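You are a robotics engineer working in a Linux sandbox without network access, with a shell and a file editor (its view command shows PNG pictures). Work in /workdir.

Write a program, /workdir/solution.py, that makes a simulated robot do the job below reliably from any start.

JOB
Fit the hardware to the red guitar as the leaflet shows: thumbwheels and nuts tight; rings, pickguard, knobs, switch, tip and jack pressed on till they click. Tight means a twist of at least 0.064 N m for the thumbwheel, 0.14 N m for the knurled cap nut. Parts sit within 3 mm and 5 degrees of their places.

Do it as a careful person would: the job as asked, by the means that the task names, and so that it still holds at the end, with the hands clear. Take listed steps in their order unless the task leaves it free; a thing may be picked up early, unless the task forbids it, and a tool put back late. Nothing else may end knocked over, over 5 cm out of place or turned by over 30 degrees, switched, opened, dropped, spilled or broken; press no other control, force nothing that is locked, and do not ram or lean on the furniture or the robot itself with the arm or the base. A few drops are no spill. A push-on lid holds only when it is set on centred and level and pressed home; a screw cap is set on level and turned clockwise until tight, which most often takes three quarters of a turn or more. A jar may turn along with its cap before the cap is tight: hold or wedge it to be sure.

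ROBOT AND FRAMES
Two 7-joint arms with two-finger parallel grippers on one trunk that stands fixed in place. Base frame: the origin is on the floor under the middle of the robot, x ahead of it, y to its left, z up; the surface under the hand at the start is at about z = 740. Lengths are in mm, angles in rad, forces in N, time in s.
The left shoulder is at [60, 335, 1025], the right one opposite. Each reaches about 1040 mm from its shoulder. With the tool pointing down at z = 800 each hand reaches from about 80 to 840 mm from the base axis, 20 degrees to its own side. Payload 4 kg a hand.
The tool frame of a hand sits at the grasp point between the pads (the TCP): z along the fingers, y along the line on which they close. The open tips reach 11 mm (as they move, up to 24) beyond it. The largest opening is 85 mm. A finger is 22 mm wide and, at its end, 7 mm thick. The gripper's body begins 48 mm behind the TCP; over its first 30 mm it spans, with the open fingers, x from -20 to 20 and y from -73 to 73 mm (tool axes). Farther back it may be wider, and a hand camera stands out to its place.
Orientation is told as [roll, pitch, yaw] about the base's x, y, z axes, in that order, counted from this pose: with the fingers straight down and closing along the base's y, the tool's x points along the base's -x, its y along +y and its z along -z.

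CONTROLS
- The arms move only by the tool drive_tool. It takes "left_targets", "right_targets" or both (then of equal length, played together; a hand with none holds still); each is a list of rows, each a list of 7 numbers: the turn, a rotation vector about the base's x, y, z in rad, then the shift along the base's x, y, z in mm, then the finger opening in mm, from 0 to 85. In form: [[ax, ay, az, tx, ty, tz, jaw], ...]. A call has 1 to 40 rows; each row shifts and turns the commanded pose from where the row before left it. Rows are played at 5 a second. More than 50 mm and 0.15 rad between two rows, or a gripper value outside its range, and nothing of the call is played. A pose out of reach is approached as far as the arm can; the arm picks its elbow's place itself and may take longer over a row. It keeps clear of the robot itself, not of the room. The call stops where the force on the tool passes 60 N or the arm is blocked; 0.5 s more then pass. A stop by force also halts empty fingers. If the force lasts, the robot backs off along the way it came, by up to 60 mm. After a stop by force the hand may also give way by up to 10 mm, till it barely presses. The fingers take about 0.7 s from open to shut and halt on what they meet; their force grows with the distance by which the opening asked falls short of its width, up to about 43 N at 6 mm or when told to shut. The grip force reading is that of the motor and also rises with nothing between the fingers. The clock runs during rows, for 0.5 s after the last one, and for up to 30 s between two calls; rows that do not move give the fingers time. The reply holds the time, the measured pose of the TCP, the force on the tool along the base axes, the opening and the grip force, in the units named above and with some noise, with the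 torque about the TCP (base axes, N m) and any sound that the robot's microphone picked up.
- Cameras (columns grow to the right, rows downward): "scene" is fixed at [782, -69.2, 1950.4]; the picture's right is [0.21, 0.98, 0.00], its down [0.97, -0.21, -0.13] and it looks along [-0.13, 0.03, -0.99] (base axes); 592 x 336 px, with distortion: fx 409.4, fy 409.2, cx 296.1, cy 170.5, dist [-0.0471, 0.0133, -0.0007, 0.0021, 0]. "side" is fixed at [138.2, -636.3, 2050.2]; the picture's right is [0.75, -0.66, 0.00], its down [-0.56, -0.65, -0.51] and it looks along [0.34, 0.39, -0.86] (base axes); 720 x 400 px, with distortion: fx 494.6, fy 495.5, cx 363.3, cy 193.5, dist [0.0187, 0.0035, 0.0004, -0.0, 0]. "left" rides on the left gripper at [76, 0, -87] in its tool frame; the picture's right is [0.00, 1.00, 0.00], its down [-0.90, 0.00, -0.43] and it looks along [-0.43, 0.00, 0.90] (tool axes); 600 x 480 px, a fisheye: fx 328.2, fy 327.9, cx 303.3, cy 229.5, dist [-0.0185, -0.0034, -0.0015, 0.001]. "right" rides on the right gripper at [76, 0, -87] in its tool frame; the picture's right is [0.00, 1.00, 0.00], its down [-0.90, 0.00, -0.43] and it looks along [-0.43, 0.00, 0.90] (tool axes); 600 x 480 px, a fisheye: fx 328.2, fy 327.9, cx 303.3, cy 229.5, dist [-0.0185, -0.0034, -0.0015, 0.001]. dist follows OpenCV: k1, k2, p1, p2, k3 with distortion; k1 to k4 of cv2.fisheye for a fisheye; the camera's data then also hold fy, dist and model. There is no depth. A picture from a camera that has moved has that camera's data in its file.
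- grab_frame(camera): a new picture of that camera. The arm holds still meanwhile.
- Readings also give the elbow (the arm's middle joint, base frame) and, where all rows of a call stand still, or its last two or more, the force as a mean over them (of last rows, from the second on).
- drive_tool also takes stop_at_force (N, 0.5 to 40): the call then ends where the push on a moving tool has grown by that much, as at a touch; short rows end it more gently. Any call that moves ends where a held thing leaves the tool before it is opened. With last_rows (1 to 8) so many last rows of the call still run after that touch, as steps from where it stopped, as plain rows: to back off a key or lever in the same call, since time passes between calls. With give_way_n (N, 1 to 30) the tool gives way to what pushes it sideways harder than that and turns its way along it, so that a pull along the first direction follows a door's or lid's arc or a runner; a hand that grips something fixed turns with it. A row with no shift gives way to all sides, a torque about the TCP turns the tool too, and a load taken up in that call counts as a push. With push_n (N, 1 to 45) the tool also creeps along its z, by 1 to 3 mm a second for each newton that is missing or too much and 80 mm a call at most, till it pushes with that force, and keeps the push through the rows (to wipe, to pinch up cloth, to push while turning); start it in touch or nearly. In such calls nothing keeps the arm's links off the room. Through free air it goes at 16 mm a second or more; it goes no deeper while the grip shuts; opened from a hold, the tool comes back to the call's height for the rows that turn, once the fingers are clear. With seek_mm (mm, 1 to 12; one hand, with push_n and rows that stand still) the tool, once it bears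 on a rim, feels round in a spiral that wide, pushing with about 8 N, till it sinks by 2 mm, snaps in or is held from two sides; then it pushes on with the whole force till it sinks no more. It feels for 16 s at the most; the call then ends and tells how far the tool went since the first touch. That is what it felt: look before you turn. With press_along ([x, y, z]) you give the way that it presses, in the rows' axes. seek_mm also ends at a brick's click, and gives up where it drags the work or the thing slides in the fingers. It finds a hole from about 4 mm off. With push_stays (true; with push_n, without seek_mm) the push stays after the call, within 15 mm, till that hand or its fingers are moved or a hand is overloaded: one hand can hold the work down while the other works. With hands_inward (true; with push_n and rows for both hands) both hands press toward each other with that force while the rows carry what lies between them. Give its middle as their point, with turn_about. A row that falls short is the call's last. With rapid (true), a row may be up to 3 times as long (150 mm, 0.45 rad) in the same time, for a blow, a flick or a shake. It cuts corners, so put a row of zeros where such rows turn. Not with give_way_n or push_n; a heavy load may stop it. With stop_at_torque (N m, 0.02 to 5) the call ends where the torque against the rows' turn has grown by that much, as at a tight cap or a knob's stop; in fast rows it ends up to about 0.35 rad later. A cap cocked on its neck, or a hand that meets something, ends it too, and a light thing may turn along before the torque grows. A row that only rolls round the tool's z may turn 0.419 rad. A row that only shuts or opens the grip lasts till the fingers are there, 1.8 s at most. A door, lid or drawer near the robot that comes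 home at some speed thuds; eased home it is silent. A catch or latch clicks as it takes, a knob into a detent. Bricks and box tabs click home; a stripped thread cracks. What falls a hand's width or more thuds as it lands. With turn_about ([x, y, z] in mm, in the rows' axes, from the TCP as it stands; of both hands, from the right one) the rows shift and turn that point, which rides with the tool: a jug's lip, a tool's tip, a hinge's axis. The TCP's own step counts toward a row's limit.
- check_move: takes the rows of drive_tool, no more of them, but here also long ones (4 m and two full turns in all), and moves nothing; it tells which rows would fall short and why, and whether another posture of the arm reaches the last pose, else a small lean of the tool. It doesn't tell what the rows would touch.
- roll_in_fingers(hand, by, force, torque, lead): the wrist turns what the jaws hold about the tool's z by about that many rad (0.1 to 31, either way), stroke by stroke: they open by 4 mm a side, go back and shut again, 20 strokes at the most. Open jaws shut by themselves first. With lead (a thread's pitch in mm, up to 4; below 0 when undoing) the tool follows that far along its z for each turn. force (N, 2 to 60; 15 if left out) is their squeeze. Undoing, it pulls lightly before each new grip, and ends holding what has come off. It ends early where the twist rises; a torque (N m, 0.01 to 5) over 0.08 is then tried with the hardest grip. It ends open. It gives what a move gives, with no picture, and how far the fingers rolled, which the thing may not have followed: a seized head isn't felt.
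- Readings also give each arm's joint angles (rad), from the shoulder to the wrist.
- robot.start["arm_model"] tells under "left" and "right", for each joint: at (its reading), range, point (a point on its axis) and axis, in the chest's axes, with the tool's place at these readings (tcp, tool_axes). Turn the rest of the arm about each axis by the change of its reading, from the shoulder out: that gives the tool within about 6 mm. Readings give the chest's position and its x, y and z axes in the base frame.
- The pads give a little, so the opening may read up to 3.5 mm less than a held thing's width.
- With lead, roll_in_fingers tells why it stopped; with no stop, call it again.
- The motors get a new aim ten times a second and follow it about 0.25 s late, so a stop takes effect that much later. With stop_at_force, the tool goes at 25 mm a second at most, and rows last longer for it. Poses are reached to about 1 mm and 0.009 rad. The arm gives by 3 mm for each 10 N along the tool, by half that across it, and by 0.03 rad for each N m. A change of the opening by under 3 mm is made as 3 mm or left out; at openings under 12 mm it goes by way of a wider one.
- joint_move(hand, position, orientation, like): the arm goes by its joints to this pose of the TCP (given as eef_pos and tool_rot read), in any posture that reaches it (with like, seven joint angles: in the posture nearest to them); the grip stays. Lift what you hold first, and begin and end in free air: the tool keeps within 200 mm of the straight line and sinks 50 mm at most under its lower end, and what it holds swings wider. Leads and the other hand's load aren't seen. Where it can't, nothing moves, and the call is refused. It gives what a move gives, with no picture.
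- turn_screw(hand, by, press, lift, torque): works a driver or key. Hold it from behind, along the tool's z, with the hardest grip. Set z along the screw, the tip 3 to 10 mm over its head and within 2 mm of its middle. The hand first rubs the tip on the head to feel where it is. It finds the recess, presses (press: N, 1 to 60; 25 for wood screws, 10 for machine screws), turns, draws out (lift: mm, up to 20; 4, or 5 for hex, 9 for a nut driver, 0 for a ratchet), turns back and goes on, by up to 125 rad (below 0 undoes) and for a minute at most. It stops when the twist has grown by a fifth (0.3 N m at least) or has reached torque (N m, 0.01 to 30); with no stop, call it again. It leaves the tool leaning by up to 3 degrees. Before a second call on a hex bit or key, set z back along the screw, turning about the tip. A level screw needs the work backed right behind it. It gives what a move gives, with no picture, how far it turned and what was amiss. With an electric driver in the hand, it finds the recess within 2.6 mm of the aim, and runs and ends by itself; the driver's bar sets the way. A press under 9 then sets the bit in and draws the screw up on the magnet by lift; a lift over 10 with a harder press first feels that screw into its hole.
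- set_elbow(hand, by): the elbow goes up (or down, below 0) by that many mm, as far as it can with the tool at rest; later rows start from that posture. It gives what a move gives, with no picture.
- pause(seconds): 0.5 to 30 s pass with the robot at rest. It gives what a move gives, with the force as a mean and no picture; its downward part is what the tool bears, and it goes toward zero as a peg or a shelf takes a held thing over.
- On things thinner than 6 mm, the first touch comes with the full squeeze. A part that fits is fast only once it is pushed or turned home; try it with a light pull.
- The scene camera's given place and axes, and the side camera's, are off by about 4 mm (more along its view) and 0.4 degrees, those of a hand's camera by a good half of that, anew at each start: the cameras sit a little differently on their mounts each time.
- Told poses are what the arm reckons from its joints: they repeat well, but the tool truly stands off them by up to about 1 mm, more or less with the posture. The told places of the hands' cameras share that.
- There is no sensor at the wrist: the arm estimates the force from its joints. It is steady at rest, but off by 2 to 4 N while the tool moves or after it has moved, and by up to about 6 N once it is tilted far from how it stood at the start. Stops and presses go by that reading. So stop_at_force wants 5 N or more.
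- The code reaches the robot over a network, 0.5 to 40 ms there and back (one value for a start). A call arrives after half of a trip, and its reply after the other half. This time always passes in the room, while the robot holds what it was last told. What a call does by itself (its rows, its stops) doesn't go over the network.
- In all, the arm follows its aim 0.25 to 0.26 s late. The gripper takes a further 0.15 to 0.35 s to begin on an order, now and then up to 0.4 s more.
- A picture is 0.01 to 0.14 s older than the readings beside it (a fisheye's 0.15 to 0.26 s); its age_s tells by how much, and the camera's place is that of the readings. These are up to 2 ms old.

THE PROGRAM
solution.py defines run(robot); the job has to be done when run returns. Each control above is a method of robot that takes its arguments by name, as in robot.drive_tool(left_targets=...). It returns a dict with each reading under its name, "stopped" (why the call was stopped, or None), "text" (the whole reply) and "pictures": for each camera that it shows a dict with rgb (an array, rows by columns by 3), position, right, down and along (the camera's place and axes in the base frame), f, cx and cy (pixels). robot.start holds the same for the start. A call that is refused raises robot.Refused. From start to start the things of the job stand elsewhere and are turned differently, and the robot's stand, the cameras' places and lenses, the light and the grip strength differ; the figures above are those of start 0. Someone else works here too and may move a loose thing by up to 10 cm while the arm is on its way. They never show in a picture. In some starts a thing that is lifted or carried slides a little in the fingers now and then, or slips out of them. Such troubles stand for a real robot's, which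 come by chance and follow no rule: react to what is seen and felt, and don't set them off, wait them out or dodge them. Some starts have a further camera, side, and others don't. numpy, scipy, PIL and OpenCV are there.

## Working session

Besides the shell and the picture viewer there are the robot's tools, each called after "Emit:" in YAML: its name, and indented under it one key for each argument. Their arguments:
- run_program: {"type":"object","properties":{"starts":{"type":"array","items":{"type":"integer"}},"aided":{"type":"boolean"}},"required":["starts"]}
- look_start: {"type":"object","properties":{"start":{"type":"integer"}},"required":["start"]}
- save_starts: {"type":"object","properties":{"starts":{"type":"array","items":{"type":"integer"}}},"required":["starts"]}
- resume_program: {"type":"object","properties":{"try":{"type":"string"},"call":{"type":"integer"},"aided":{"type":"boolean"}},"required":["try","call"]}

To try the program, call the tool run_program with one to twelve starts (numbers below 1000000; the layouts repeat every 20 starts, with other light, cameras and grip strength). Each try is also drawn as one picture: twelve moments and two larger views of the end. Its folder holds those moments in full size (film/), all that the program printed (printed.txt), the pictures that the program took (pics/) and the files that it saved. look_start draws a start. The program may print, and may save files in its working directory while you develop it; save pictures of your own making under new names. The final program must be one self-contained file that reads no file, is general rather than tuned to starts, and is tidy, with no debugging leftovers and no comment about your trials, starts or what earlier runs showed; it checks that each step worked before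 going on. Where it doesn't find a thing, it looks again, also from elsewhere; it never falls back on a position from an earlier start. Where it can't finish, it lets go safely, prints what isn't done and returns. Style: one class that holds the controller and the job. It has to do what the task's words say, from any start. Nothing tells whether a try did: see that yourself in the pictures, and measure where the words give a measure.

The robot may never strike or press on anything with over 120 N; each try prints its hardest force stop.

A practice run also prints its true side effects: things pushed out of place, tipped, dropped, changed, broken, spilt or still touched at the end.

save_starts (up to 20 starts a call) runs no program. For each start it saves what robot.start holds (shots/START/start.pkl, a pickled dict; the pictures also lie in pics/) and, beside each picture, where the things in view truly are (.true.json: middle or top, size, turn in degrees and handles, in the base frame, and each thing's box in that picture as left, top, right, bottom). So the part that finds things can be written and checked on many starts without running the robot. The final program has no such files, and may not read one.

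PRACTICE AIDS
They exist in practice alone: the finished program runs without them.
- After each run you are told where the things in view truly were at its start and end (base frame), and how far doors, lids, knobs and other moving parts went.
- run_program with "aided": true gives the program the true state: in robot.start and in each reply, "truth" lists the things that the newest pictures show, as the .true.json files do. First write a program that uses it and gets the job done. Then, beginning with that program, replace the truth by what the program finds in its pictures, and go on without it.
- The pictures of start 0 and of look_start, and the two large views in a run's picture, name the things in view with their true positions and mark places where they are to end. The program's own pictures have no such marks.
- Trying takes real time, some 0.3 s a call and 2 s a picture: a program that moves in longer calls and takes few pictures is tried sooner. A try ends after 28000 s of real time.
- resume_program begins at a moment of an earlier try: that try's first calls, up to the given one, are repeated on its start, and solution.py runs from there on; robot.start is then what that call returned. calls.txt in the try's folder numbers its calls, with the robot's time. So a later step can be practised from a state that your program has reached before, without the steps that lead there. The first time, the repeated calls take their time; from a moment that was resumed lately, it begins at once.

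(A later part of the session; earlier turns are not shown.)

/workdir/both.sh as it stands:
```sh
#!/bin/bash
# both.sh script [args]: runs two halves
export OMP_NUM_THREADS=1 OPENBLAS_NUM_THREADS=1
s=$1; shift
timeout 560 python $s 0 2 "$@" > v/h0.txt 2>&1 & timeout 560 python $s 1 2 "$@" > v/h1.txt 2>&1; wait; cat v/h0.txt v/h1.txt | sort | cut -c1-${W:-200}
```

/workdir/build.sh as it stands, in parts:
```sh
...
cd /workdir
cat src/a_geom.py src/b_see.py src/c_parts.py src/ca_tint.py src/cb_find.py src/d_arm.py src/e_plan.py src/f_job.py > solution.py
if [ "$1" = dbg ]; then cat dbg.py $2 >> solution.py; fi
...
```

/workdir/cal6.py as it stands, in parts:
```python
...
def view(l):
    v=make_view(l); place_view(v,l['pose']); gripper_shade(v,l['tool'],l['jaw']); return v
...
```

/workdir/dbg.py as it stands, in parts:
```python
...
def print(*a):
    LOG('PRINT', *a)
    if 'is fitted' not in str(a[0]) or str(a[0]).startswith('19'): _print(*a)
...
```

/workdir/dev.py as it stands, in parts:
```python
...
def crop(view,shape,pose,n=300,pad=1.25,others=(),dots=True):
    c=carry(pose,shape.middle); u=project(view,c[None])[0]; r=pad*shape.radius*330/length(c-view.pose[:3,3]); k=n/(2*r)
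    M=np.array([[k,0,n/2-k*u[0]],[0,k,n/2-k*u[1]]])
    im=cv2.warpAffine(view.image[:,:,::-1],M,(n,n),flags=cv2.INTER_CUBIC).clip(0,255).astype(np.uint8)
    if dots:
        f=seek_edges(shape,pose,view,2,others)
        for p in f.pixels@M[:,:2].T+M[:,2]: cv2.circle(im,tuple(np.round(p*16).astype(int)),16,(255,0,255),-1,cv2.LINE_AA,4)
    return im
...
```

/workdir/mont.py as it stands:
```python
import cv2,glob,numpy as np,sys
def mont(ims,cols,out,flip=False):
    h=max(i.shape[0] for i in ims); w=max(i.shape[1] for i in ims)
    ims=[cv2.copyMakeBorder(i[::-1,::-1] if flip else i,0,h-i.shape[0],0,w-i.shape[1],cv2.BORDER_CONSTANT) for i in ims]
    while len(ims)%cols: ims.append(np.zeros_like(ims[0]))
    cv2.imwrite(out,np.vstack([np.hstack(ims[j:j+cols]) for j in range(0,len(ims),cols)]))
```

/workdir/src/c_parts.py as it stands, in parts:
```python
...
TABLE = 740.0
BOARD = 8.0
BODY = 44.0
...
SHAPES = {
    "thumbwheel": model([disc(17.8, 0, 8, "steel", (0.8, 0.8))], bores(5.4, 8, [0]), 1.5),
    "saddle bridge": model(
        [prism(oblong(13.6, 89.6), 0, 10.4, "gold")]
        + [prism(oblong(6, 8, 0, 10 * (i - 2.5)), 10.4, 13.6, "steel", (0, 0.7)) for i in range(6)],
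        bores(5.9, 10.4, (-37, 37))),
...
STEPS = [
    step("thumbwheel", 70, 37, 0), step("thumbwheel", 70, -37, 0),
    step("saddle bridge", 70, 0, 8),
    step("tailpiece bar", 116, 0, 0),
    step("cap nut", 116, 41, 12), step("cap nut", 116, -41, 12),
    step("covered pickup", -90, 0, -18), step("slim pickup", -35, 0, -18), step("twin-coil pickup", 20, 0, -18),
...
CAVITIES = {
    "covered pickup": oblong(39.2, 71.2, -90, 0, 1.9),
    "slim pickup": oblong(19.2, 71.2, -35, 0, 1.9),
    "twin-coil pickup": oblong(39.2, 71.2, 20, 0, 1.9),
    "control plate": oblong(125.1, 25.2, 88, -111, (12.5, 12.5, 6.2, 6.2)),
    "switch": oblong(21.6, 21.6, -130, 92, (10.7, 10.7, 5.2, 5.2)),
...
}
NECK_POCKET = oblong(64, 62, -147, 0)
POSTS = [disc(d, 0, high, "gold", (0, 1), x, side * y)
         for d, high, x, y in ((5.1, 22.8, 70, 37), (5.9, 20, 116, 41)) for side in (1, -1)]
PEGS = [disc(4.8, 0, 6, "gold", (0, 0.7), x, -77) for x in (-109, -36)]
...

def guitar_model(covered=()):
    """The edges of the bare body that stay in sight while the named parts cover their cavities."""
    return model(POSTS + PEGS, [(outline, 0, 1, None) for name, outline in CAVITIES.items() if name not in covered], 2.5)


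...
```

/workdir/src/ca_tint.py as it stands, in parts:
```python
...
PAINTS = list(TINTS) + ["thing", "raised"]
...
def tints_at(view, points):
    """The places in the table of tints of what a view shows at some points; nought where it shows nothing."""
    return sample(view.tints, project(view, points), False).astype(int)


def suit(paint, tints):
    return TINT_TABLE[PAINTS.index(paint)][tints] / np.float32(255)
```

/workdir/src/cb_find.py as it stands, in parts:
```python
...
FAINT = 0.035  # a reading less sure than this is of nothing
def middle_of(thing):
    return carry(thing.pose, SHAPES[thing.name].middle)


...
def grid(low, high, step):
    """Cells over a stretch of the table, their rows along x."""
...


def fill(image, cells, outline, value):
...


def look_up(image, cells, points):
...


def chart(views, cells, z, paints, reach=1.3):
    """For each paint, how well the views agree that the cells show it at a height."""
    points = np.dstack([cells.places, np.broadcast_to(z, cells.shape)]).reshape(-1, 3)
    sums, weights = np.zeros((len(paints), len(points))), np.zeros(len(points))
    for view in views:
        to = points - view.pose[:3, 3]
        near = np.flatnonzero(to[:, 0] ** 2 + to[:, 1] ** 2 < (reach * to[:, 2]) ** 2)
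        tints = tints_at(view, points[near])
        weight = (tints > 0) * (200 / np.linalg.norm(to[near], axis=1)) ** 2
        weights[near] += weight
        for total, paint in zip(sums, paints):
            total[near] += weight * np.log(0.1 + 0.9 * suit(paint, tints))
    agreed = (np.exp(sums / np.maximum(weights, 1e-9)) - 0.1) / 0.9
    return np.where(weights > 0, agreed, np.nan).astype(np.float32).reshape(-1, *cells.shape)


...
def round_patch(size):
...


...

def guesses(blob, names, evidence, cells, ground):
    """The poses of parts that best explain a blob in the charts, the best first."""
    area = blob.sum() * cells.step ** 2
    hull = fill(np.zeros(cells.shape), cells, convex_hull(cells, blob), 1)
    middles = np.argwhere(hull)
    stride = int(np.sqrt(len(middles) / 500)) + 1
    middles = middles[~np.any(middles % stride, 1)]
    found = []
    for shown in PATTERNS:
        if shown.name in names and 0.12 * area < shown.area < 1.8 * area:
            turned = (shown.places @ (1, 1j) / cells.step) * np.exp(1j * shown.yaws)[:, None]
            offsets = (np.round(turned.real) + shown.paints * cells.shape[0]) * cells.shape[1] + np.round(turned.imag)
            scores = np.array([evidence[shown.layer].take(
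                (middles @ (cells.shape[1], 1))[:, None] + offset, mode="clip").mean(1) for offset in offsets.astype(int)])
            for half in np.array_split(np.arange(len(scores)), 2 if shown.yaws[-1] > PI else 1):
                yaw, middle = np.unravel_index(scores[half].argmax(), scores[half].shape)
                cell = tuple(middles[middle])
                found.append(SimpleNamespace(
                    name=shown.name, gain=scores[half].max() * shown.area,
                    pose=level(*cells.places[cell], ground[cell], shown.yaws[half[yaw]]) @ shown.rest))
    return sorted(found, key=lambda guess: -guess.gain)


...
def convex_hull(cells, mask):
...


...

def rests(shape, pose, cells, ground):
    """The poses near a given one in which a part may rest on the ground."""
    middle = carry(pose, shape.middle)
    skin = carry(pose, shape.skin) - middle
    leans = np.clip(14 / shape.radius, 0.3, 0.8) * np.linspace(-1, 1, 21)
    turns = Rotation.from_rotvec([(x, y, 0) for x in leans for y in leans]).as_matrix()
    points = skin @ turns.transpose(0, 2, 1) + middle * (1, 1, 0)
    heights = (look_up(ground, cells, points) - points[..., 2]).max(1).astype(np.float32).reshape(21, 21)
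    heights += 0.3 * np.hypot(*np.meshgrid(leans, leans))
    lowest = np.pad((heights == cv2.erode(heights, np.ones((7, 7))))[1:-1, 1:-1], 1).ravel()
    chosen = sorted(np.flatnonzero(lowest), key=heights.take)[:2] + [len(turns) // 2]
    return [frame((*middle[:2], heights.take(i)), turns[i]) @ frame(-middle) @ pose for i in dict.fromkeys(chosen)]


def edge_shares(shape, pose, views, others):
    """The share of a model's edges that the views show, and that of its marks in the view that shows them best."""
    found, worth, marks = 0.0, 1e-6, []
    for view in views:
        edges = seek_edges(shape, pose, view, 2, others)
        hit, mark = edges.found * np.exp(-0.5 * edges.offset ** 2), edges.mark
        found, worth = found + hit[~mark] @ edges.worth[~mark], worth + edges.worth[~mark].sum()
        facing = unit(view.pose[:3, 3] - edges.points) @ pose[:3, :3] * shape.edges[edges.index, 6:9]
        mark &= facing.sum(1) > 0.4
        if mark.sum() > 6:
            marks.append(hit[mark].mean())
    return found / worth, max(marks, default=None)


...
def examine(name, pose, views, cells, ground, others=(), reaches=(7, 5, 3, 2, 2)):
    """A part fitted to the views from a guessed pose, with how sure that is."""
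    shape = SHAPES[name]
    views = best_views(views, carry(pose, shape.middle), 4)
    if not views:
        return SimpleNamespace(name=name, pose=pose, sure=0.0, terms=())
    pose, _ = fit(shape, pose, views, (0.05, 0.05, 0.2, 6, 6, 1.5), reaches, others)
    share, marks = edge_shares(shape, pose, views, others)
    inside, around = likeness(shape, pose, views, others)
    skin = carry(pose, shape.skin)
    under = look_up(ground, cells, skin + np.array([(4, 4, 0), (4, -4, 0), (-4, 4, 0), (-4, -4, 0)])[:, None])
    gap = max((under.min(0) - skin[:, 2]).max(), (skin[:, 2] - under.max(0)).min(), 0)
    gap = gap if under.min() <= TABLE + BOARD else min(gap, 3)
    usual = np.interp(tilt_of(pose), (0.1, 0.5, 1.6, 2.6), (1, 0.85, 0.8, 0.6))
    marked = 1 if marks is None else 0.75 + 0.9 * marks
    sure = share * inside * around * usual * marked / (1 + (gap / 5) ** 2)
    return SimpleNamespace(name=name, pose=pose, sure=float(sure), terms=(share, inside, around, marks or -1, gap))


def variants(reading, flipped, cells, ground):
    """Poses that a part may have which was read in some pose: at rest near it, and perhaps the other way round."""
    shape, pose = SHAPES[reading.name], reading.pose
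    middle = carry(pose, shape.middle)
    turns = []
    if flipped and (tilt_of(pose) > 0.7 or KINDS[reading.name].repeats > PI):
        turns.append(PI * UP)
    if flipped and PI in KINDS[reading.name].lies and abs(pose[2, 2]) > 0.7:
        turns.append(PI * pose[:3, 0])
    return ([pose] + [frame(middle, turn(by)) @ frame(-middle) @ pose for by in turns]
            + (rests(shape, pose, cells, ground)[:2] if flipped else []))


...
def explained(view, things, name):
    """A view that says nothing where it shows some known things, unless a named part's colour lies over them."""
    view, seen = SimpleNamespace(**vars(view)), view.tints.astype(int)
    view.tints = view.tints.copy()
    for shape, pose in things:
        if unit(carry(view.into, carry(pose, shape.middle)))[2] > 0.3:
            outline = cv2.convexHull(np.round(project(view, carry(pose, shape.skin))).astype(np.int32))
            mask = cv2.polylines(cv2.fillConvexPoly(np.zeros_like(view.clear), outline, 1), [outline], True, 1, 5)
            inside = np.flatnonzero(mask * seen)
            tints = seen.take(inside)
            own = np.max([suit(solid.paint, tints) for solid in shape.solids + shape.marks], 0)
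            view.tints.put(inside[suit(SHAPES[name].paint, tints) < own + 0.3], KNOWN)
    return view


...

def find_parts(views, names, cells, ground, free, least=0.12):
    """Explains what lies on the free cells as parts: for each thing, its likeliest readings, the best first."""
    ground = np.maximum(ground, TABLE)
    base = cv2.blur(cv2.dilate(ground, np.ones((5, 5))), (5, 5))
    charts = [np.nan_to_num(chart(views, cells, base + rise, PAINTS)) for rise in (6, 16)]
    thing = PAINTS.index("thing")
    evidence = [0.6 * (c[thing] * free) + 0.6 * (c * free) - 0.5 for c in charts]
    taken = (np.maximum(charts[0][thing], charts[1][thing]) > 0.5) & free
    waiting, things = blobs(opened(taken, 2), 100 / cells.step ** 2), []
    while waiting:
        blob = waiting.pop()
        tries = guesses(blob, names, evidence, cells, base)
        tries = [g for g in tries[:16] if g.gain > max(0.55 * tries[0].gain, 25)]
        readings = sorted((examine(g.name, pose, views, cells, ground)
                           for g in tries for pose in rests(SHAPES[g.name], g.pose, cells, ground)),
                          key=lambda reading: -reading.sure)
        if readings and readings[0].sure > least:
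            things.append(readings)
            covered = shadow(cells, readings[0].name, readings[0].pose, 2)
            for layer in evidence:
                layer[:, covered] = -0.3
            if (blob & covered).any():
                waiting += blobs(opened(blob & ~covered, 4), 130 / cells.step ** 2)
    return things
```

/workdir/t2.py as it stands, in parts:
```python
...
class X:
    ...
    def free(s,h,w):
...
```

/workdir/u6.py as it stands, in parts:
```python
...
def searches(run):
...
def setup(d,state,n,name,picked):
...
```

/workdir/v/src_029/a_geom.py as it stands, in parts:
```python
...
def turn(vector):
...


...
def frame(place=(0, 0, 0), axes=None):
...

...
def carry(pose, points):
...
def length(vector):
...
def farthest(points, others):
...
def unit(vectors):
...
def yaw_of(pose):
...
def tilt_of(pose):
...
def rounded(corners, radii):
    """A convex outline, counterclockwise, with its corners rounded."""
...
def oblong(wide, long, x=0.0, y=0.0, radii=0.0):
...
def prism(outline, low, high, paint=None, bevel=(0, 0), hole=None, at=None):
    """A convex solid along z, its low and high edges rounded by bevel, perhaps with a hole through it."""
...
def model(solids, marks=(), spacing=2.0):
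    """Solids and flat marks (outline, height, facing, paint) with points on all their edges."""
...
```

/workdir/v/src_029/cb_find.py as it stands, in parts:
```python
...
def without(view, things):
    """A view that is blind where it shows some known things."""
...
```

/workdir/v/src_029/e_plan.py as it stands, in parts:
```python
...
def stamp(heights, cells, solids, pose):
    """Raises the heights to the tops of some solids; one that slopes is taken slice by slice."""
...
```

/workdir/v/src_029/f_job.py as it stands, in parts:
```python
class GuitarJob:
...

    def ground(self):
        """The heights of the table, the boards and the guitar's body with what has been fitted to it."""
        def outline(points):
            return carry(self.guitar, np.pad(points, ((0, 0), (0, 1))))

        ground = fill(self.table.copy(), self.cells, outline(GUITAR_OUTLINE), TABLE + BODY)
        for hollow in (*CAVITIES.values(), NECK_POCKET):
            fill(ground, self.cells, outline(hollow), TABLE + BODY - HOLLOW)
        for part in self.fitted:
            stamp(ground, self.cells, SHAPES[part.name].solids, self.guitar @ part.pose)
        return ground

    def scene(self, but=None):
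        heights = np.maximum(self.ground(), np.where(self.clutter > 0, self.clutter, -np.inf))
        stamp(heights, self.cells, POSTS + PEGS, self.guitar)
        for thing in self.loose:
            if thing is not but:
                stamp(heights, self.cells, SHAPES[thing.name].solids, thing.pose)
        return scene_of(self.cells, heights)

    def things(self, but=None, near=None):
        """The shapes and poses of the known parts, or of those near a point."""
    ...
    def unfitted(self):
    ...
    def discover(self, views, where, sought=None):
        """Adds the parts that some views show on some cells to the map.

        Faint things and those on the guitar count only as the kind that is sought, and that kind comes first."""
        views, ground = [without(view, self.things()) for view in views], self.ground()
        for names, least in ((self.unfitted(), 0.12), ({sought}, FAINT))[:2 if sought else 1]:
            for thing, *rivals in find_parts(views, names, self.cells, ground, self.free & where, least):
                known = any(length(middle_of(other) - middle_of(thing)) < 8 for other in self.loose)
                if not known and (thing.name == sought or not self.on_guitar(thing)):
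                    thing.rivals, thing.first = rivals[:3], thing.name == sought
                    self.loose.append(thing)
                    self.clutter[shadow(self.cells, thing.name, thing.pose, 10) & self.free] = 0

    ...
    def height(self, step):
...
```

```bash
cd /workdir && python - <<'E'
s=open('src/cb_find.py').read()
s=s.replace('''    view.tints = view.tints.copy()
    for shape, pose in things:
        if unit(carry(view.into, carry(pose, shape.middle)))[2] > 0.3:''','''    view.tints = view.tints.copy()
    paint = max(SHAPES[name].solids, key=lambda solid: solid.radius).paint
    for shape, pose in things:
        if unit(carry(view.into, carry(pose, shape.middle)))[2] > 0.3:''')
s=s.replace("suit(SHAPES[name].paint, tints) < own","suit(paint, tints) < own")

# guesses: partly hidden parts
s=s.replace('''def guesses(blob, names, evidence, cells, ground):
    """The poses of parts that best explain a blob in the charts, the best first."""
    area = blob.sum() * cells.step ** 2
    hull = fill(np.zeros(cells.shape), cells, convex_hull(cells, blob), 1)
    middles = np.argwhere(hull)
    stride = int(np.sqrt(len(middles) / 500)) + 1
''','''def guesses(blob, names, evidence, cells, ground, beyond):
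    """The poses of parts that best explain a blob in the charts, the best first.

    Their middles lie within the blob or, where it may show just a piece of a part, up to some way beyond."""
    area = blob.sum() * cells.step ** 2
    hull = fill(np.zeros(cells.shape, np.uint8), cells, convex_hull(cells, blob), 1)
    middles = np.argwhere(cv2.dilate(hull, round_patch(2 * round(beyond / cells.step) + 1)))
    stride = int(np.sqrt(len(middles) / (2000 if beyond else 500))) + 1
''')
s=s.replace("if shown.name in names and 0.12 * area < shown.area < 1.8 * area:","if shown.name in names and (beyond or 0.12 * area < shown.area < 1.8 * area):")
s=s.replace('''def find_parts(views, names, cells, ground, free, least=0.12):
    """Explains what lies on the free cells as parts: for each thing, its likeliest readings, the best first."""
''','''def find_parts(views, names, cells, ground, free, others=(), lost=False):
    """Explains what lies on the free cells as parts: for each thing, its likeliest readings, the best first.

    A lost part may be faint or partly hidden."""
    least, beyond = (FAINT, 0.7 * SHAPES[min(names)].radius) if lost else (0.12, 0)
''')
s=s.replace("tries = guesses(blob, names, evidence, cells, base)","tries = guesses(blob, names, evidence, cells, base, beyond)")
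s=s.replace("readings = sorted((examine(g.name, pose, views, cells, ground)\n","readings = sorted((examine(g.name, pose, views, cells, ground, others)\n")
s=s.replace('''    gap = max((under.min(0) - skin[:, 2]).max(), (skin[:, 2] - under.max(0)).min(), 0)
    gap = gap if under.min() <= TABLE + BOARD else min(gap, 3)
''','''    sunk, afloat = (under.min(0) - skin[:, 2]).max(), (skin[:, 2] - under.max(0)).min()
    gap = max(sunk * max(sunk / 4, 1), afloat, 0)
''')
open('src/cb_find.py','w').write(s)

s=open('src/c_parts.py').read()
s=s.replace('''def guitar_model(covered''','''CORE = model([prism(rounded(corners, 0), -BODY, -3, "red") for corners in (
    [(-27, -119), (85, -158), (139, -152), (181, -117), (203, -32), (199, 52), (173, 117), (105, 158), (53, 149), (-29, 114)],
    [(-160, -116), (-120, -126), (-27, -119), (-29, 114), (-160, 112)],
    [(-170, -28), (-160, -40), (-160, 60), (-172, 49)],
    [(-208, 89), (-180, 61), (-60, 61), (-60, 116), (-140, 132), (-199, 111)])])
HOLES = [model([prism(outline, -0.5, 0, "black")]) for outline in CAVITIES.values()] + [model([s]) for s in POSTS + PEGS]


def guitar_model(covered''')
open('src/c_parts.py','w').write(s)

s=open('src/f_job.py').read()
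a=s.index('        views, ground = [without(view'); b=s.index('                known = any(')
s=s[:a]+'''        things, ground = self.things(), self.ground(True)
        views = [explained(view, things + [(hole, self.guitar) for hole in HOLES], sought or STEPS[0].name) for view in views]
        for names, lost in ((self.unfitted(), False), ({sought}, True))[:2 if sought else 1]:
            for thing, *rivals in find_parts(views, names, self.cells, ground, self.free & where, things if lost else (), lost):
'''+s[b:]
s=s.replace('''    def ground(self):
        """The heights of the table, the boards and the guitar's body with what has been fitted to it."""''','''    def ground(self, heaped=False):
        """The heights of the table, the boards and the guitar's body with what has been fitted to it."""''')
s=s.replace('''        for part in self.fitted:
            stamp(ground, self.cells, SHAPES[part.name].solids, self.guitar @ part.pose)
        return ground
''','''        for part in self.fitted:
            stamp(ground, self.cells, SHAPES[part.name].solids, self.guitar @ part.pose)
        for thing in self.loose if heaped else ():
            stamp(ground, self.cells, SHAPES[thing.name].solids, thing.pose)
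        return ground
''')
open('src/f_job.py','w').write(s)
E
./both.sh u6.py
```

```text
100/133 saddle br OK  t0 |  t1 s0.43; 1s
100/231 cap nut OK  t0 |  t1 s0.38; 1s
100/290 cap nut ??  [] | [ 658 -280  751] t88 s0.15; 1s
100/442 twin-coil OK  t0 |  t0 s0.42; 1s
101/410 pickup ri OK  t0 |  t0 s0.37; 2s
101/66 thumbwhee OK  t0 |  t0 s0.49; [ 447 -206  788] t0 s0.05; 1s
102/237 cap nut ??  [] | [ 666 -122  790] t1 s0.29; [597  85 794] t64 s0.15; 1s
102/291 cap nut OK  t0 |  t0 s0.21; 2s
102/386 slim pick OK  t90 |  t91 s0.25; 1s
102/450 twin-coil OK  t0 |  t1 s0.49; 1s
102/495 pickup ri OK  t0 |  t0 s0.46; 2s
102/65 thumbwhee OK  t0 |  t1 s0.56; 1s
103/100 thumbwhee OK  t0 |  t0 s0.46; 1s
103/155 saddle br OK  t0 |  t3 s0.48; 1s
103/441 twin-coil BAD [([604.0, 140.0, 811.0], 0)] | [592 168 803] t93 s0.05; [610 141 816] t91 s0.04; 2s
104/1041 switch ??  [] | [ 476 -220  758] t66 s0.30; 2s
104/150 saddle br OK  t0 |  t0 s0.50; [609  86 791] t0 s0.04; [603  68 790] t102 s0.04; 2s
104/356 slim pick OK  t0 |  t0 s0.37; 1s
104/63 thumbwhee OK  t0 |  t1 s0.65; [603  50 788] t0 s0.06; 1s
104/803 control k OK  t180 |  t178 s0.24; 2s
104/910 control k OK  t0 |  t1 s0.55; 1s
104/965 jack ??  [] | [ 654 -231  752] t66 s0.17; [592 -61 814] t1 s0.11; 3s
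105/124 thumbwhee OK  t0 |  t0 s0.71; 1s
105/317 covered p OK  t62 |  t64 s0.26; 1s
105/380 slim pick OK  t0 |  t11 s0.14; [549 188 793] t89 s0.07; 2s
105/468 pickup ri OK  t0 |  t0 s0.47; 1s
105/66 thumbwhee OK  t0 |  t0 s0.60; 1s
106/176 tailpiece OK  t0 |  t1 s0.22; 1s
107/540 pickup ri OK  t0 |  t0 s0.49; 1s
107/668 control p OK  t0 |  t1 s0.17; [612 145 813] t1 s0.07; 2s
107/749 control k OK  t19 |  t16 s0.29; 1s
107/861 control k OK  t0 |  t0 s0.54; 1s
112/132 saddle br OK  t0 |  t3 s0.34; 2s
112/206 cap nut ??  [] | [ 551 -225  790] t1 s0.28; [524 -52 794] t90 s0.09; 1s
112/224 cap nut ??  [] | [ 552 -225  790] t1 s0.31; [511 -93 794] t90 s0.08; 2s
112/292 cap nut BAD [([497.0, -141.0, 794.0], 86)] | [ 500 -145  802] t89 s0.11; 2s
113/134 thumbwhee OK  t90 |  t91 s0.23; 0s
113/347 tailpiece OK  t0 |  t1 s0.48; 1s
113/428 cap nut OK  t0 |  t1 s0.31; 1s
113/451 cap nut OK  t0 |  t1 s0.24; 2s
113/507 covered p OK  t94 |  t93 s0.18; 2s
113/821 pickup ri BAD [([446.0, 255.0, 748.0], 10)] |  1s
114/66 thumbwhee BAD [([657.0, -274.0, 744.0], 0)] |  0s
119/132 saddle br BAD [([429.0, -1.0, 803.0], 17)] | [426   0 794] t171 s0.07; 1s
119/230 cap nut ??  [] | [ 497 -161  753] t1 s0.33; 1s
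119/290 cap nut OK  t0 |  t1 s0.22; 1s
119/417 twin-coil BAD [([344.0, 494.0, 19.0], 90)] |  1s
20 of 23
21 of 24
```

```bash
cd /workdir && cat > u7.py <<'E'
from u6 import *
rows=[]
for d,state,n,name,picked,tr in [c for r in os.environ.get('RUNS','029').split(',') for c in searches(r)]:
    tag='%s/%d'%(d[-3:],n)
    if not re.search(sys.argv[1],tag): continue
    J,views=setup(d,state,n,name,picked)
    known=[middle_of(t) for t in J.loose if t.name==name]+[carry(J.guitar@p.pose,SHAPES[name].middle) for p in J.fitted if p.name==name]
    tr=[(np.array(c),t) for c,t in tr if c and all(length(np.array(c)-q)>6 for q in known)]
    c=tr[0][0]; P=frame(c-SHAPES[name].middle); pad=max(1.5,50/SHAPES[name].radius)
    ims=[crop(v,SHAPES[name],P,250,pad,dots=False) for v in views]
    ev=[explained(v,J.things()+[(h,J.guitar) for h in HOLES],name) for v in views]
    G=grid(c[:2]-80,c[:2]+80,2); g=look_up(np.maximum(J.ground(True),TABLE),J.cells,np.dstack([G.places,np.zeros(G.shape)]))
    base=cv2.blur(cv2.dilate(g,np.ones((5,5))),(5,5))
    paint=max(SHAPES[name].solids,key=lambda s:s.radius).paint
    for rise in (6,16):
        ch=np.nan_to_num(chart(ev,G,base+rise,['thing',paint]))
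        ims.append(cv2.resize((np.dstack([ch[0],ch[0],ch[1]])*255).clip(0,255).astype(np.uint8),(250,250),interpolation=cv2.INTER_NEAREST))
    ims.append(cv2.resize(cv2.applyColorMap(np.clip((g-735)*3,0,255).astype(np.uint8),cv2.COLORMAP_VIRIDIS),(250,250),interpolation=cv2.INTER_NEAREST))
    rows.append(np.hstack(ims))
cv2.imwrite('v/a.png',np.vstack(rows))
E
python u7.py '103/441|112/292|113/821|114/66|119/132'
```

```text
(no output)
```

View /workdir/v/a.png

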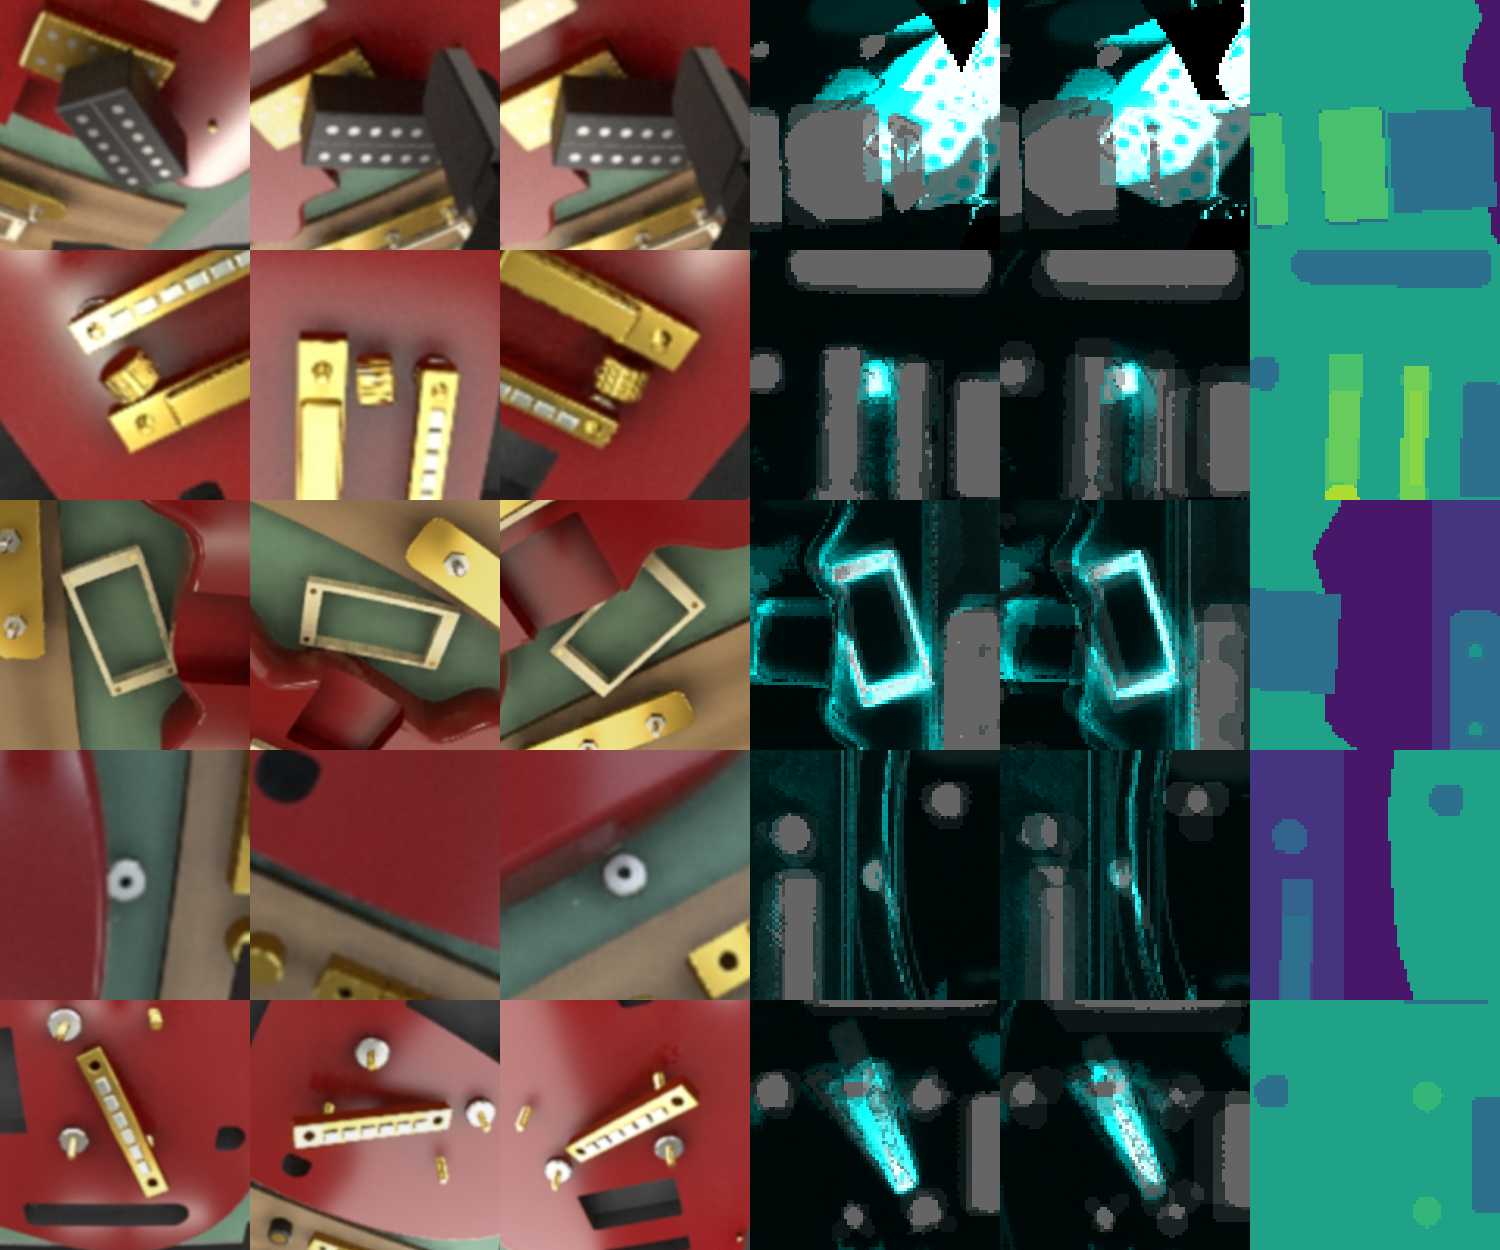

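```bash
cd /workdir && python - <<'E'
s=open('src/cb_find.py').read()
s=s.replace('''def chart(views, cells, z, paints, reach=1.3):
    """For each paint, how well the views agree that the cells show it at a height."""''','''def chart(views, cells, z, paints, reach=1.3, ground=None):
    """For each paint, how well the views agree that the cells show it at a height, where no ground hides them."""''')
s=s.replace('''        tints = tints_at(view, points[near])
''','''        for rise in () if ground is None else (12, 24, 34):
            passed = points[near] + rise * to[near] / to[near, 2:]
            near = near[passed[:, 2] > look_up(ground, cells, passed)]
        tints = tints_at(view, points[near])
''')
s=s.replace('''    base = cv2.blur(cv2.dilate(ground, np.ones((5, 5))), (5, 5))
    charts = [np.nan_to_num(chart(views, cells, base + rise, PAINTS)) for rise in (6, 16)]
''','''    base = np.minimum(cv2.blur(cv2.dilate(ground, np.ones((5, 5))), (5, 5)), ground + BOARD)
    charts = [np.nan_to_num(chart(views, cells, base + rise, PAINTS, ground=ground)) for rise in (6, 16)]
''')
a=s.index('def rests('); b=s.index('def edge_shares')
s=s[:a]+'''def rests(shape, pose, cells, ground):
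    """The poses near a given one in which a part may rest on the ground, or just beside a step in it."""
    middle = carry(pose, shape.middle)
    skin = carry(pose, shape.skin) - middle
    leans = np.clip(14 / shape.radius, 0.3, 0.8) * np.linspace(-1, 1, 21)
    turns = Rotation.from_rotvec([(x, y, 0) for x in leans for y in leans]).as_matrix()
    points, found = skin @ turns.transpose(0, 2, 1) + middle * (1, 1, 0), {}
    for floor in (ground, cv2.erode(ground, round_patch(7))):
        heights = (look_up(floor, cells, points) - points[..., 2]).max(1).astype(np.float32).reshape(21, 21)
        heights += 0.3 * np.hypot(*np.meshgrid(leans, leans))
        lowest = np.pad((heights == cv2.erode(heights, np.ones((7, 7))))[1:-1, 1:-1], 1).ravel()
        for i in sorted(np.flatnonzero(lowest), key=heights.take)[:2] + [len(turns) // 2]:
            found[i, round(heights.take(i))] = frame((*middle[:2], heights.take(i)), turns[i]) @ frame(-middle) @ pose
    return list(found.values())


'''+s[b:]
s=s.replace('''            + (rests(shape, pose, cells, ground)[:2] if flipped else []))''','''            + (rests(shape, pose, cells, ground) if flipped else []))''')
open('src/cb_find.py','w').write(s)
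s=open('src/f_job.py').read()
s=s.replace('''        for thing in self.loose if heaped else ():
            stamp(ground, self.cells, SHAPES[thing.name].solids, thing.pose)
''','''        stamp(ground, self.cells, POSTS + PEGS, self.guitar)
        for thing in self.loose if heaped else ():
            stamp(ground, self.cells, SHAPES[thing.name].solids, thing.pose)
''')
s=s.replace('''        stamp(heights, self.cells, POSTS + PEGS, self.guitar)
''','')
s=s.replace('''        things, ground = self.things(), self.ground(True)
''','''        things, ground = self.things(), self.ground(True)
''')
open('src/f_job.py','w').write(s)
E
./both.sh u6.py | grep -v "OK  t[0-9]* |  t[0-9]* s0.[2-9][0-9]; [0-9]*s$"
```

```text
100/290 cap nut ??  [] | [ 658 -280  750] t88 s0.15; 1s
100/442 twin-coil OK  t0 |  t8 s0.12; 1s
101/66 thumbwhee OK  t0 |  t0 s0.49; [ 447 -206  788] t0 s0.05; 1s
102/237 cap nut ??  [] | [ 666 -122  790] t1 s0.29; [597  85 794] t64 s0.15; 2s
102/291 cap nut OK  t0 |  t0 s0.21; [523  73 797] t0 s0.05; 4s
102/386 slim pick OK  t90 |  t91 s0.25; [627 189 800] t2 s0.06; 2s
103/441 twin-coil BAD [([604.0, 140.0, 811.0], 0)] | [596 160 812] t84 s0.06; [627 199 782] t1 s0.04; 3s
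104/1041 switch ??  [] | [ 476 -220  758] t66 s0.30; 2s
104/150 saddle br OK  t0 |  t0 s0.50; [609  86 791] t1 s0.04; [613  62 791] t105 s0.04; 2s
104/63 thumbwhee OK  t0 |  t1 s0.65; [603  50 788] t0 s0.06; 2s
104/965 jack ??  [] | [ 654 -231  752] t66 s0.17; [592 -61 814] t1 s0.11; 5s
107/668 control p OK  t0 |  t1 s0.17; [612 145 813] t1 s0.07; 3s
112/206 cap nut ??  [] | [ 551 -225  790] t1 s0.28; [520 -46 791] t40 s0.10; 2s
112/224 cap nut ??  [] | [ 552 -225  790] t1 s0.31; [507 -87 793] t90 s0.09; 2s
112/292 cap nut OK  t86 |  t90 s0.16; 3s
113/451 cap nut OK  t0 |  t1 s0.24; [360 -30 791] t0 s0.09; 2s
113/507 covered p OK  t94 |  t93 s0.18; 2s
113/821 pickup ri BAD [([446.0, 255.0, 748.0], 10)] |  2s
119/132 saddle br OK  t17 |  t160 s0.11; 2s
119/230 cap nut ??  [] | [ 497 -161  753] t1 s0.33; 1s
119/417 twin-coil BAD [([344.0, 494.0, 19.0], 90)] |  1s
22 of 23
22 of 24
```

```bash
cd /workdir && cat > u8.py <<'E'
from u6 import *
import dev
for d,state,n,name,picked,tr in [c for r in os.environ.get('RUNS','029').split(',') for c in searches(r)]:
    tag='%s/%d'%(d[-3:],n)
    if not re.search(sys.argv[1],tag): continue
    J,views=setup(d,state,n,name,picked)
    known=[middle_of(t) for t in J.loose if t.name==name]+[carry(J.guitar@p.pose,SHAPES[name].middle) for p in J.fitted if p.name==name]
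    tr=[(np.array(c),t) for c,t in tr if c and all(length(np.array(c)-q)>6 for q in known)]
    c=tr[0][0]; print(tag,c,tr[0][1], 'free',look_up(J.free.astype(np.uint8),J.cells,c[None]))
    g0,e0=dev.guesses,dev.examine; seen=[]
    def g(*a):
        r=g0(*a); print(' blob',J.cells.places[a[0]].mean(0).round(),a[0].sum()*4,[(middle_of(x).round().tolist(),round(np.degrees(yaw_of(x.pose))),round(np.degrees(tilt_of(x.pose))),round(x.gain)) for x in r[:4]]) if a[-1] else 0; return r
    def e(*a):
        r=e0(*a)
        if r.name==name and length(middle_of(r)-c)<25: seen.append('   %s t%.0f -> %s t%.0f y%.0f s%.2f %s'%(carry(a[1],SHAPES[name].middle).round(),np.degrees(tilt_of(a[1])),middle_of(r).round(),np.degrees(tilt_of(r.pose)),np.degrees(yaw_of(r.pose)),r.sure,np.round(r.terms,2)))
        return r
    dev.guesses,dev.examine=g,e
    J.discover(views,np.linalg.norm(J.cells.places-c[:2],axis=2)<100,name)
    print('\n'.join(seen[-int(sys.argv[2]):])); dev.guesses,dev.examine=g0,e0
E
python u8.py '100/442|113/821' 14
```

```text
100/442 [672. -15. 811.] 0 free [1]
 blob [676.  -7.] 2448 [([676.0, -9.0, 789.0], 0, 180, 561), ([672.0, -9.0, 811.0], -97, 90, 553), ([676.0, -9.0, 789.0], 85, 0, 552), ([676.0, -5.0, 807.0], 88, 90, 536)]
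   [672.  -9. 808.] t75 -> [673.  -9. 808.] t71 y-92 s0.05 [0.29 0.54 0.63 0.26 4.1 ]
   [676.  -9. 810.] t0 -> [672. -10. 810.] t8 y87 s0.11 [0.34 0.53 0.65 0.24 0.  ]
   [676.  -9. 799.] t0 -> [674.  -9. 802.] t1 y85 s0.01 [ 0.31  0.55  0.58  0.6  13.87]
   [676.  -5. 812.] t107 -> [673.  -6. 813.] t109 y84 s0.07 [ 0.29  0.53  0.64 -1.    0.  ]
   [676.  -5. 814.] t90 -> [675.  -3. 814.] t89 y91 s0.07 [ 0.27  0.54  0.67 -1.    1.54]
   [676.  -9. 810.] t180 -> [672. -10. 809.] t174 y139 s0.07 [ 0.32  0.54  0.71 -1.    0.  ]
   [676.  -9. 799.] t180 -> [675.  -8. 800.] t179 y-8 s0.00 [ 0.32  0.56  0.54 -1.   22.04]
   [672.  -9. 812.] t79 -> [672.  -8. 811.] t77 y-95 s0.07 [0.25 0.54 0.69 0.35 2.02]
   [672.  -9. 814.] t90 -> [672. -11. 814.] t88 y-98 s0.06 [0.22 0.55 0.72 0.15 0.23]
   [672.  -9. 808.] t75 -> [672.  -9. 808.] t73 y-93 s0.06 [0.29 0.54 0.67 0.33 3.78]
   [676.  -9. 810.] t0 -> [672. -10. 810.] t8 y87 s0.12 [0.34 0.54 0.71 0.24 0.  ]
   [676.  -9. 799.] t0 -> [675.  -9. 803.] t1 y84 s0.01 [ 0.31  0.56  0.56  0.68 13.93]
   [676.  -5. 812.] t107 -> [673.  -6. 813.] t109 y84 s0.08 [ 0.29  0.53  0.69 -1.    0.  ]
   [676.  -5. 814.] t90 -> [675.  -3. 814.] t88 y91 s0.08 [ 0.28  0.53  0.76 -1.    1.76]
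113/821 [446. 255. 748.] 10 free [1]
 blob [508. 233.] 276 [([504.0, 279.0, 744.0], 31, 0, -60), ([504.0, 279.0, 744.0], 0, 180, -60)]
 blob [513. 297.] 464 [([464.0, 279.0, 744.0], 0, 180, -41), ([464.0, 279.0, 744.0], 172, 0, -41)]
 blob [471. 180.] 164 [([460.0, 203.0, 770.0], 0, 180, -250), ([460.0, 203.0, 770.0], 172, 0, -250)]
 blob [437. 186.] 188 [([436.0, 233.0, 752.0], 23, 0, -192), ([436.0, 233.0, 752.0], 0, 180, -193)]
 blob [445. 256.] 3052 [([444.0, 255.0, 744.0], 0, 180, 442), ([444.0, 255.0, 744.0], 110, 0, 441)]
   [444. 255. 772.] t175 -> [445. 254. 766.] t171 y-161 s0.02 [ 0.29  0.26  0.53 -1.    3.41]
   [444. 255. 777.] t168 -> [444. 254. 772.] t170 y-13 s0.01 [ 0.26  0.16  0.51 -1.    3.25]
   [444. 255. 744.] t180 -> [446. 256. 747.] t170 y107 s0.00 [  0.72   0.66   0.57  -1.   173.82]
   [444. 255. 770.] t0 -> [444. 254. 762.] t2 y107 s0.01 [ 0.33  0.35  0.54  0.27 12.04]
   [444. 255. 744.] t0 -> [446. 256. 748.] t10 y107 s0.00 [  0.72   0.67   0.57   0.74 172.72]
   [444. 255. 772.] t175 -> [445. 254. 766.] t171 y-161 s0.02 [ 0.29  0.26  0.53 -1.    3.41]
   [444. 255. 777.] t168 -> [444. 254. 772.] t170 y-13 s0.01 [ 0.26  0.16  0.51 -1.    3.25]
   [444. 255. 744.] t180 -> [446. 256. 747.] t170 y107 s0.00 [  0.72   0.66   0.57  -1.   173.82]
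   [444. 255. 770.] t0 -> [444. 254. 762.] t2 y107 s0.01 [ 0.33  0.35  0.54  0.27 12.04]
   [444. 255. 744.] t0 -> [446. 256. 748.] t10 y107 s0.00 [  0.72   0.67   0.57   0.74 172.72]
```

```bash
cd /workdir && python - <<'E'
s=open('src/c_parts.py').read()
s=s.replace("NECK_POCKET = oblong(64, 62, -147, 0)","NECK_POCKET = oblong(58, 62, -144, 0)")
open('src/c_parts.py','w').write(s)
s=open('src/cb_find.py').read()
s=s.replace("sunk, afloat = (under.min(0) - skin[:, 2]).max(), ","sunk, afloat = np.percentile(under.min(0) - skin[:, 2], 92), ")
s=s.replace('''def variants(''','''def polished(readings, views, cells, ground, others):
    """Some weak readings, the best first, with what examining the best of them from poses nearby brings."""
    readings, tried = sorted(readings, key=lambda reading: -reading.sure), []
    while len(tried) < 4 and readings and readings[0].sure < 0.3:
        best = next((reading for reading in readings if all(
            farthest(*(carry(r.pose, 20 * np.eye(3)) for r in (reading, other))) > 3 for other in tried)), readings[0])
        tried.append(best)
        middle = middle_of(best)
        changes = [frame(middle + 5 * way) for way in (*np.eye(3), *-np.eye(3))]
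        changes += [frame(middle, turn(0.3 * way)) for way in (*np.eye(3), *-np.eye(3))]
        readings += [examine(best.name, change @ frame(-middle) @ best.pose, views, cells, ground, others)
                     for change in changes]
        readings.sort(key=lambda reading: -reading.sure)
    return readings


def variants(''')
s=s.replace('''                          key=lambda reading: -reading.sure)
        if readings and readings[0].sure > least:
''','''                          key=lambda reading: -reading.sure)
        if readings and readings[0].sure > least:
            readings = polished(readings, views, cells, ground, others) if lost else readings
''')
open('src/cb_find.py','w').write(s)
E
./both.sh u6.py | grep -v "OK  t[0-9]* |  t[0-9]* s0.[2-9][0-9]; [0-9]*s$"
```

```text
100/290 cap nut ??  [] | [ 658 -280  750] t88 s0.15; 3s
100/442 twin-coil OK  t0 |  t0 s0.48; [674  -9 802] t1 s0.13; 2s
101/66 thumbwhee OK  t0 |  t0 s0.49; [ 434 -213  787] t0 s0.06; [ 446 -204  788] t0 s0.06; 3s
102/237 cap nut ??  [] | [ 666 -122  790] t1 s0.29; [597  85 794] t64 s0.15; 3s
102/291 cap nut OK  t0 |  t0 s0.21; [521  74 797] t0 s0.05; 6s
102/386 slim pick OK  t90 |  t91 s0.25; [613 181 802] t17 s0.13; 3s
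103/441 twin-coil OK  t0 |  t0 s0.36; [620 207 786] t3 s0.05; [634 157 817] t89 s0.05; 10s
104/1041 switch ??  [] | [ 476 -220  758] t66 s0.30; 2s
104/150 saddle br OK  t0 |  t0 s0.51; [620  86 792] t2 s0.05; [607  62 799] t91 s0.05; 4s
104/63 thumbwhee OK  t0 |  t1 s0.65; [603  52 788] t17 s0.08; 2s
104/965 jack ??  [] | [ 654 -231  752] t66 s0.20; [597 -66 821] t6 s0.12; 8s
105/380 slim pick OK  t0 |  t0 s0.44; [549 187 792] t92 s0.08; [578 144 804] t75 s0.05; 6s
107/668 control p OK  t0 |  t1 s0.17; [612 145 813] t2 s0.07; 7s
112/206 cap nut ??  [] | [ 551 -225  790] t1 s0.28; [519 -44 791] t55 s0.15; 4s
112/224 cap nut ??  [] | [ 552 -225  790] t1 s0.31; [510 -91 793] t90 s0.10; 3s
112/292 cap nut OK  t86 |  t90 s0.16; 4s
113/451 cap nut OK  t0 |  t1 s0.24; [365 -32 793] t90 s0.09; 5s
113/507 covered p OK  t94 |  t93 s0.18; 5s
119/132 saddle br OK  t17 |  t160 s0.13; 5s
119/230 cap nut ??  [] | [ 497 -161  753] t1 s0.33; 1s
119/417 twin-coil BAD [([344.0, 494.0, 19.0], 90)] |  1s
23 of 23
23 of 24
```

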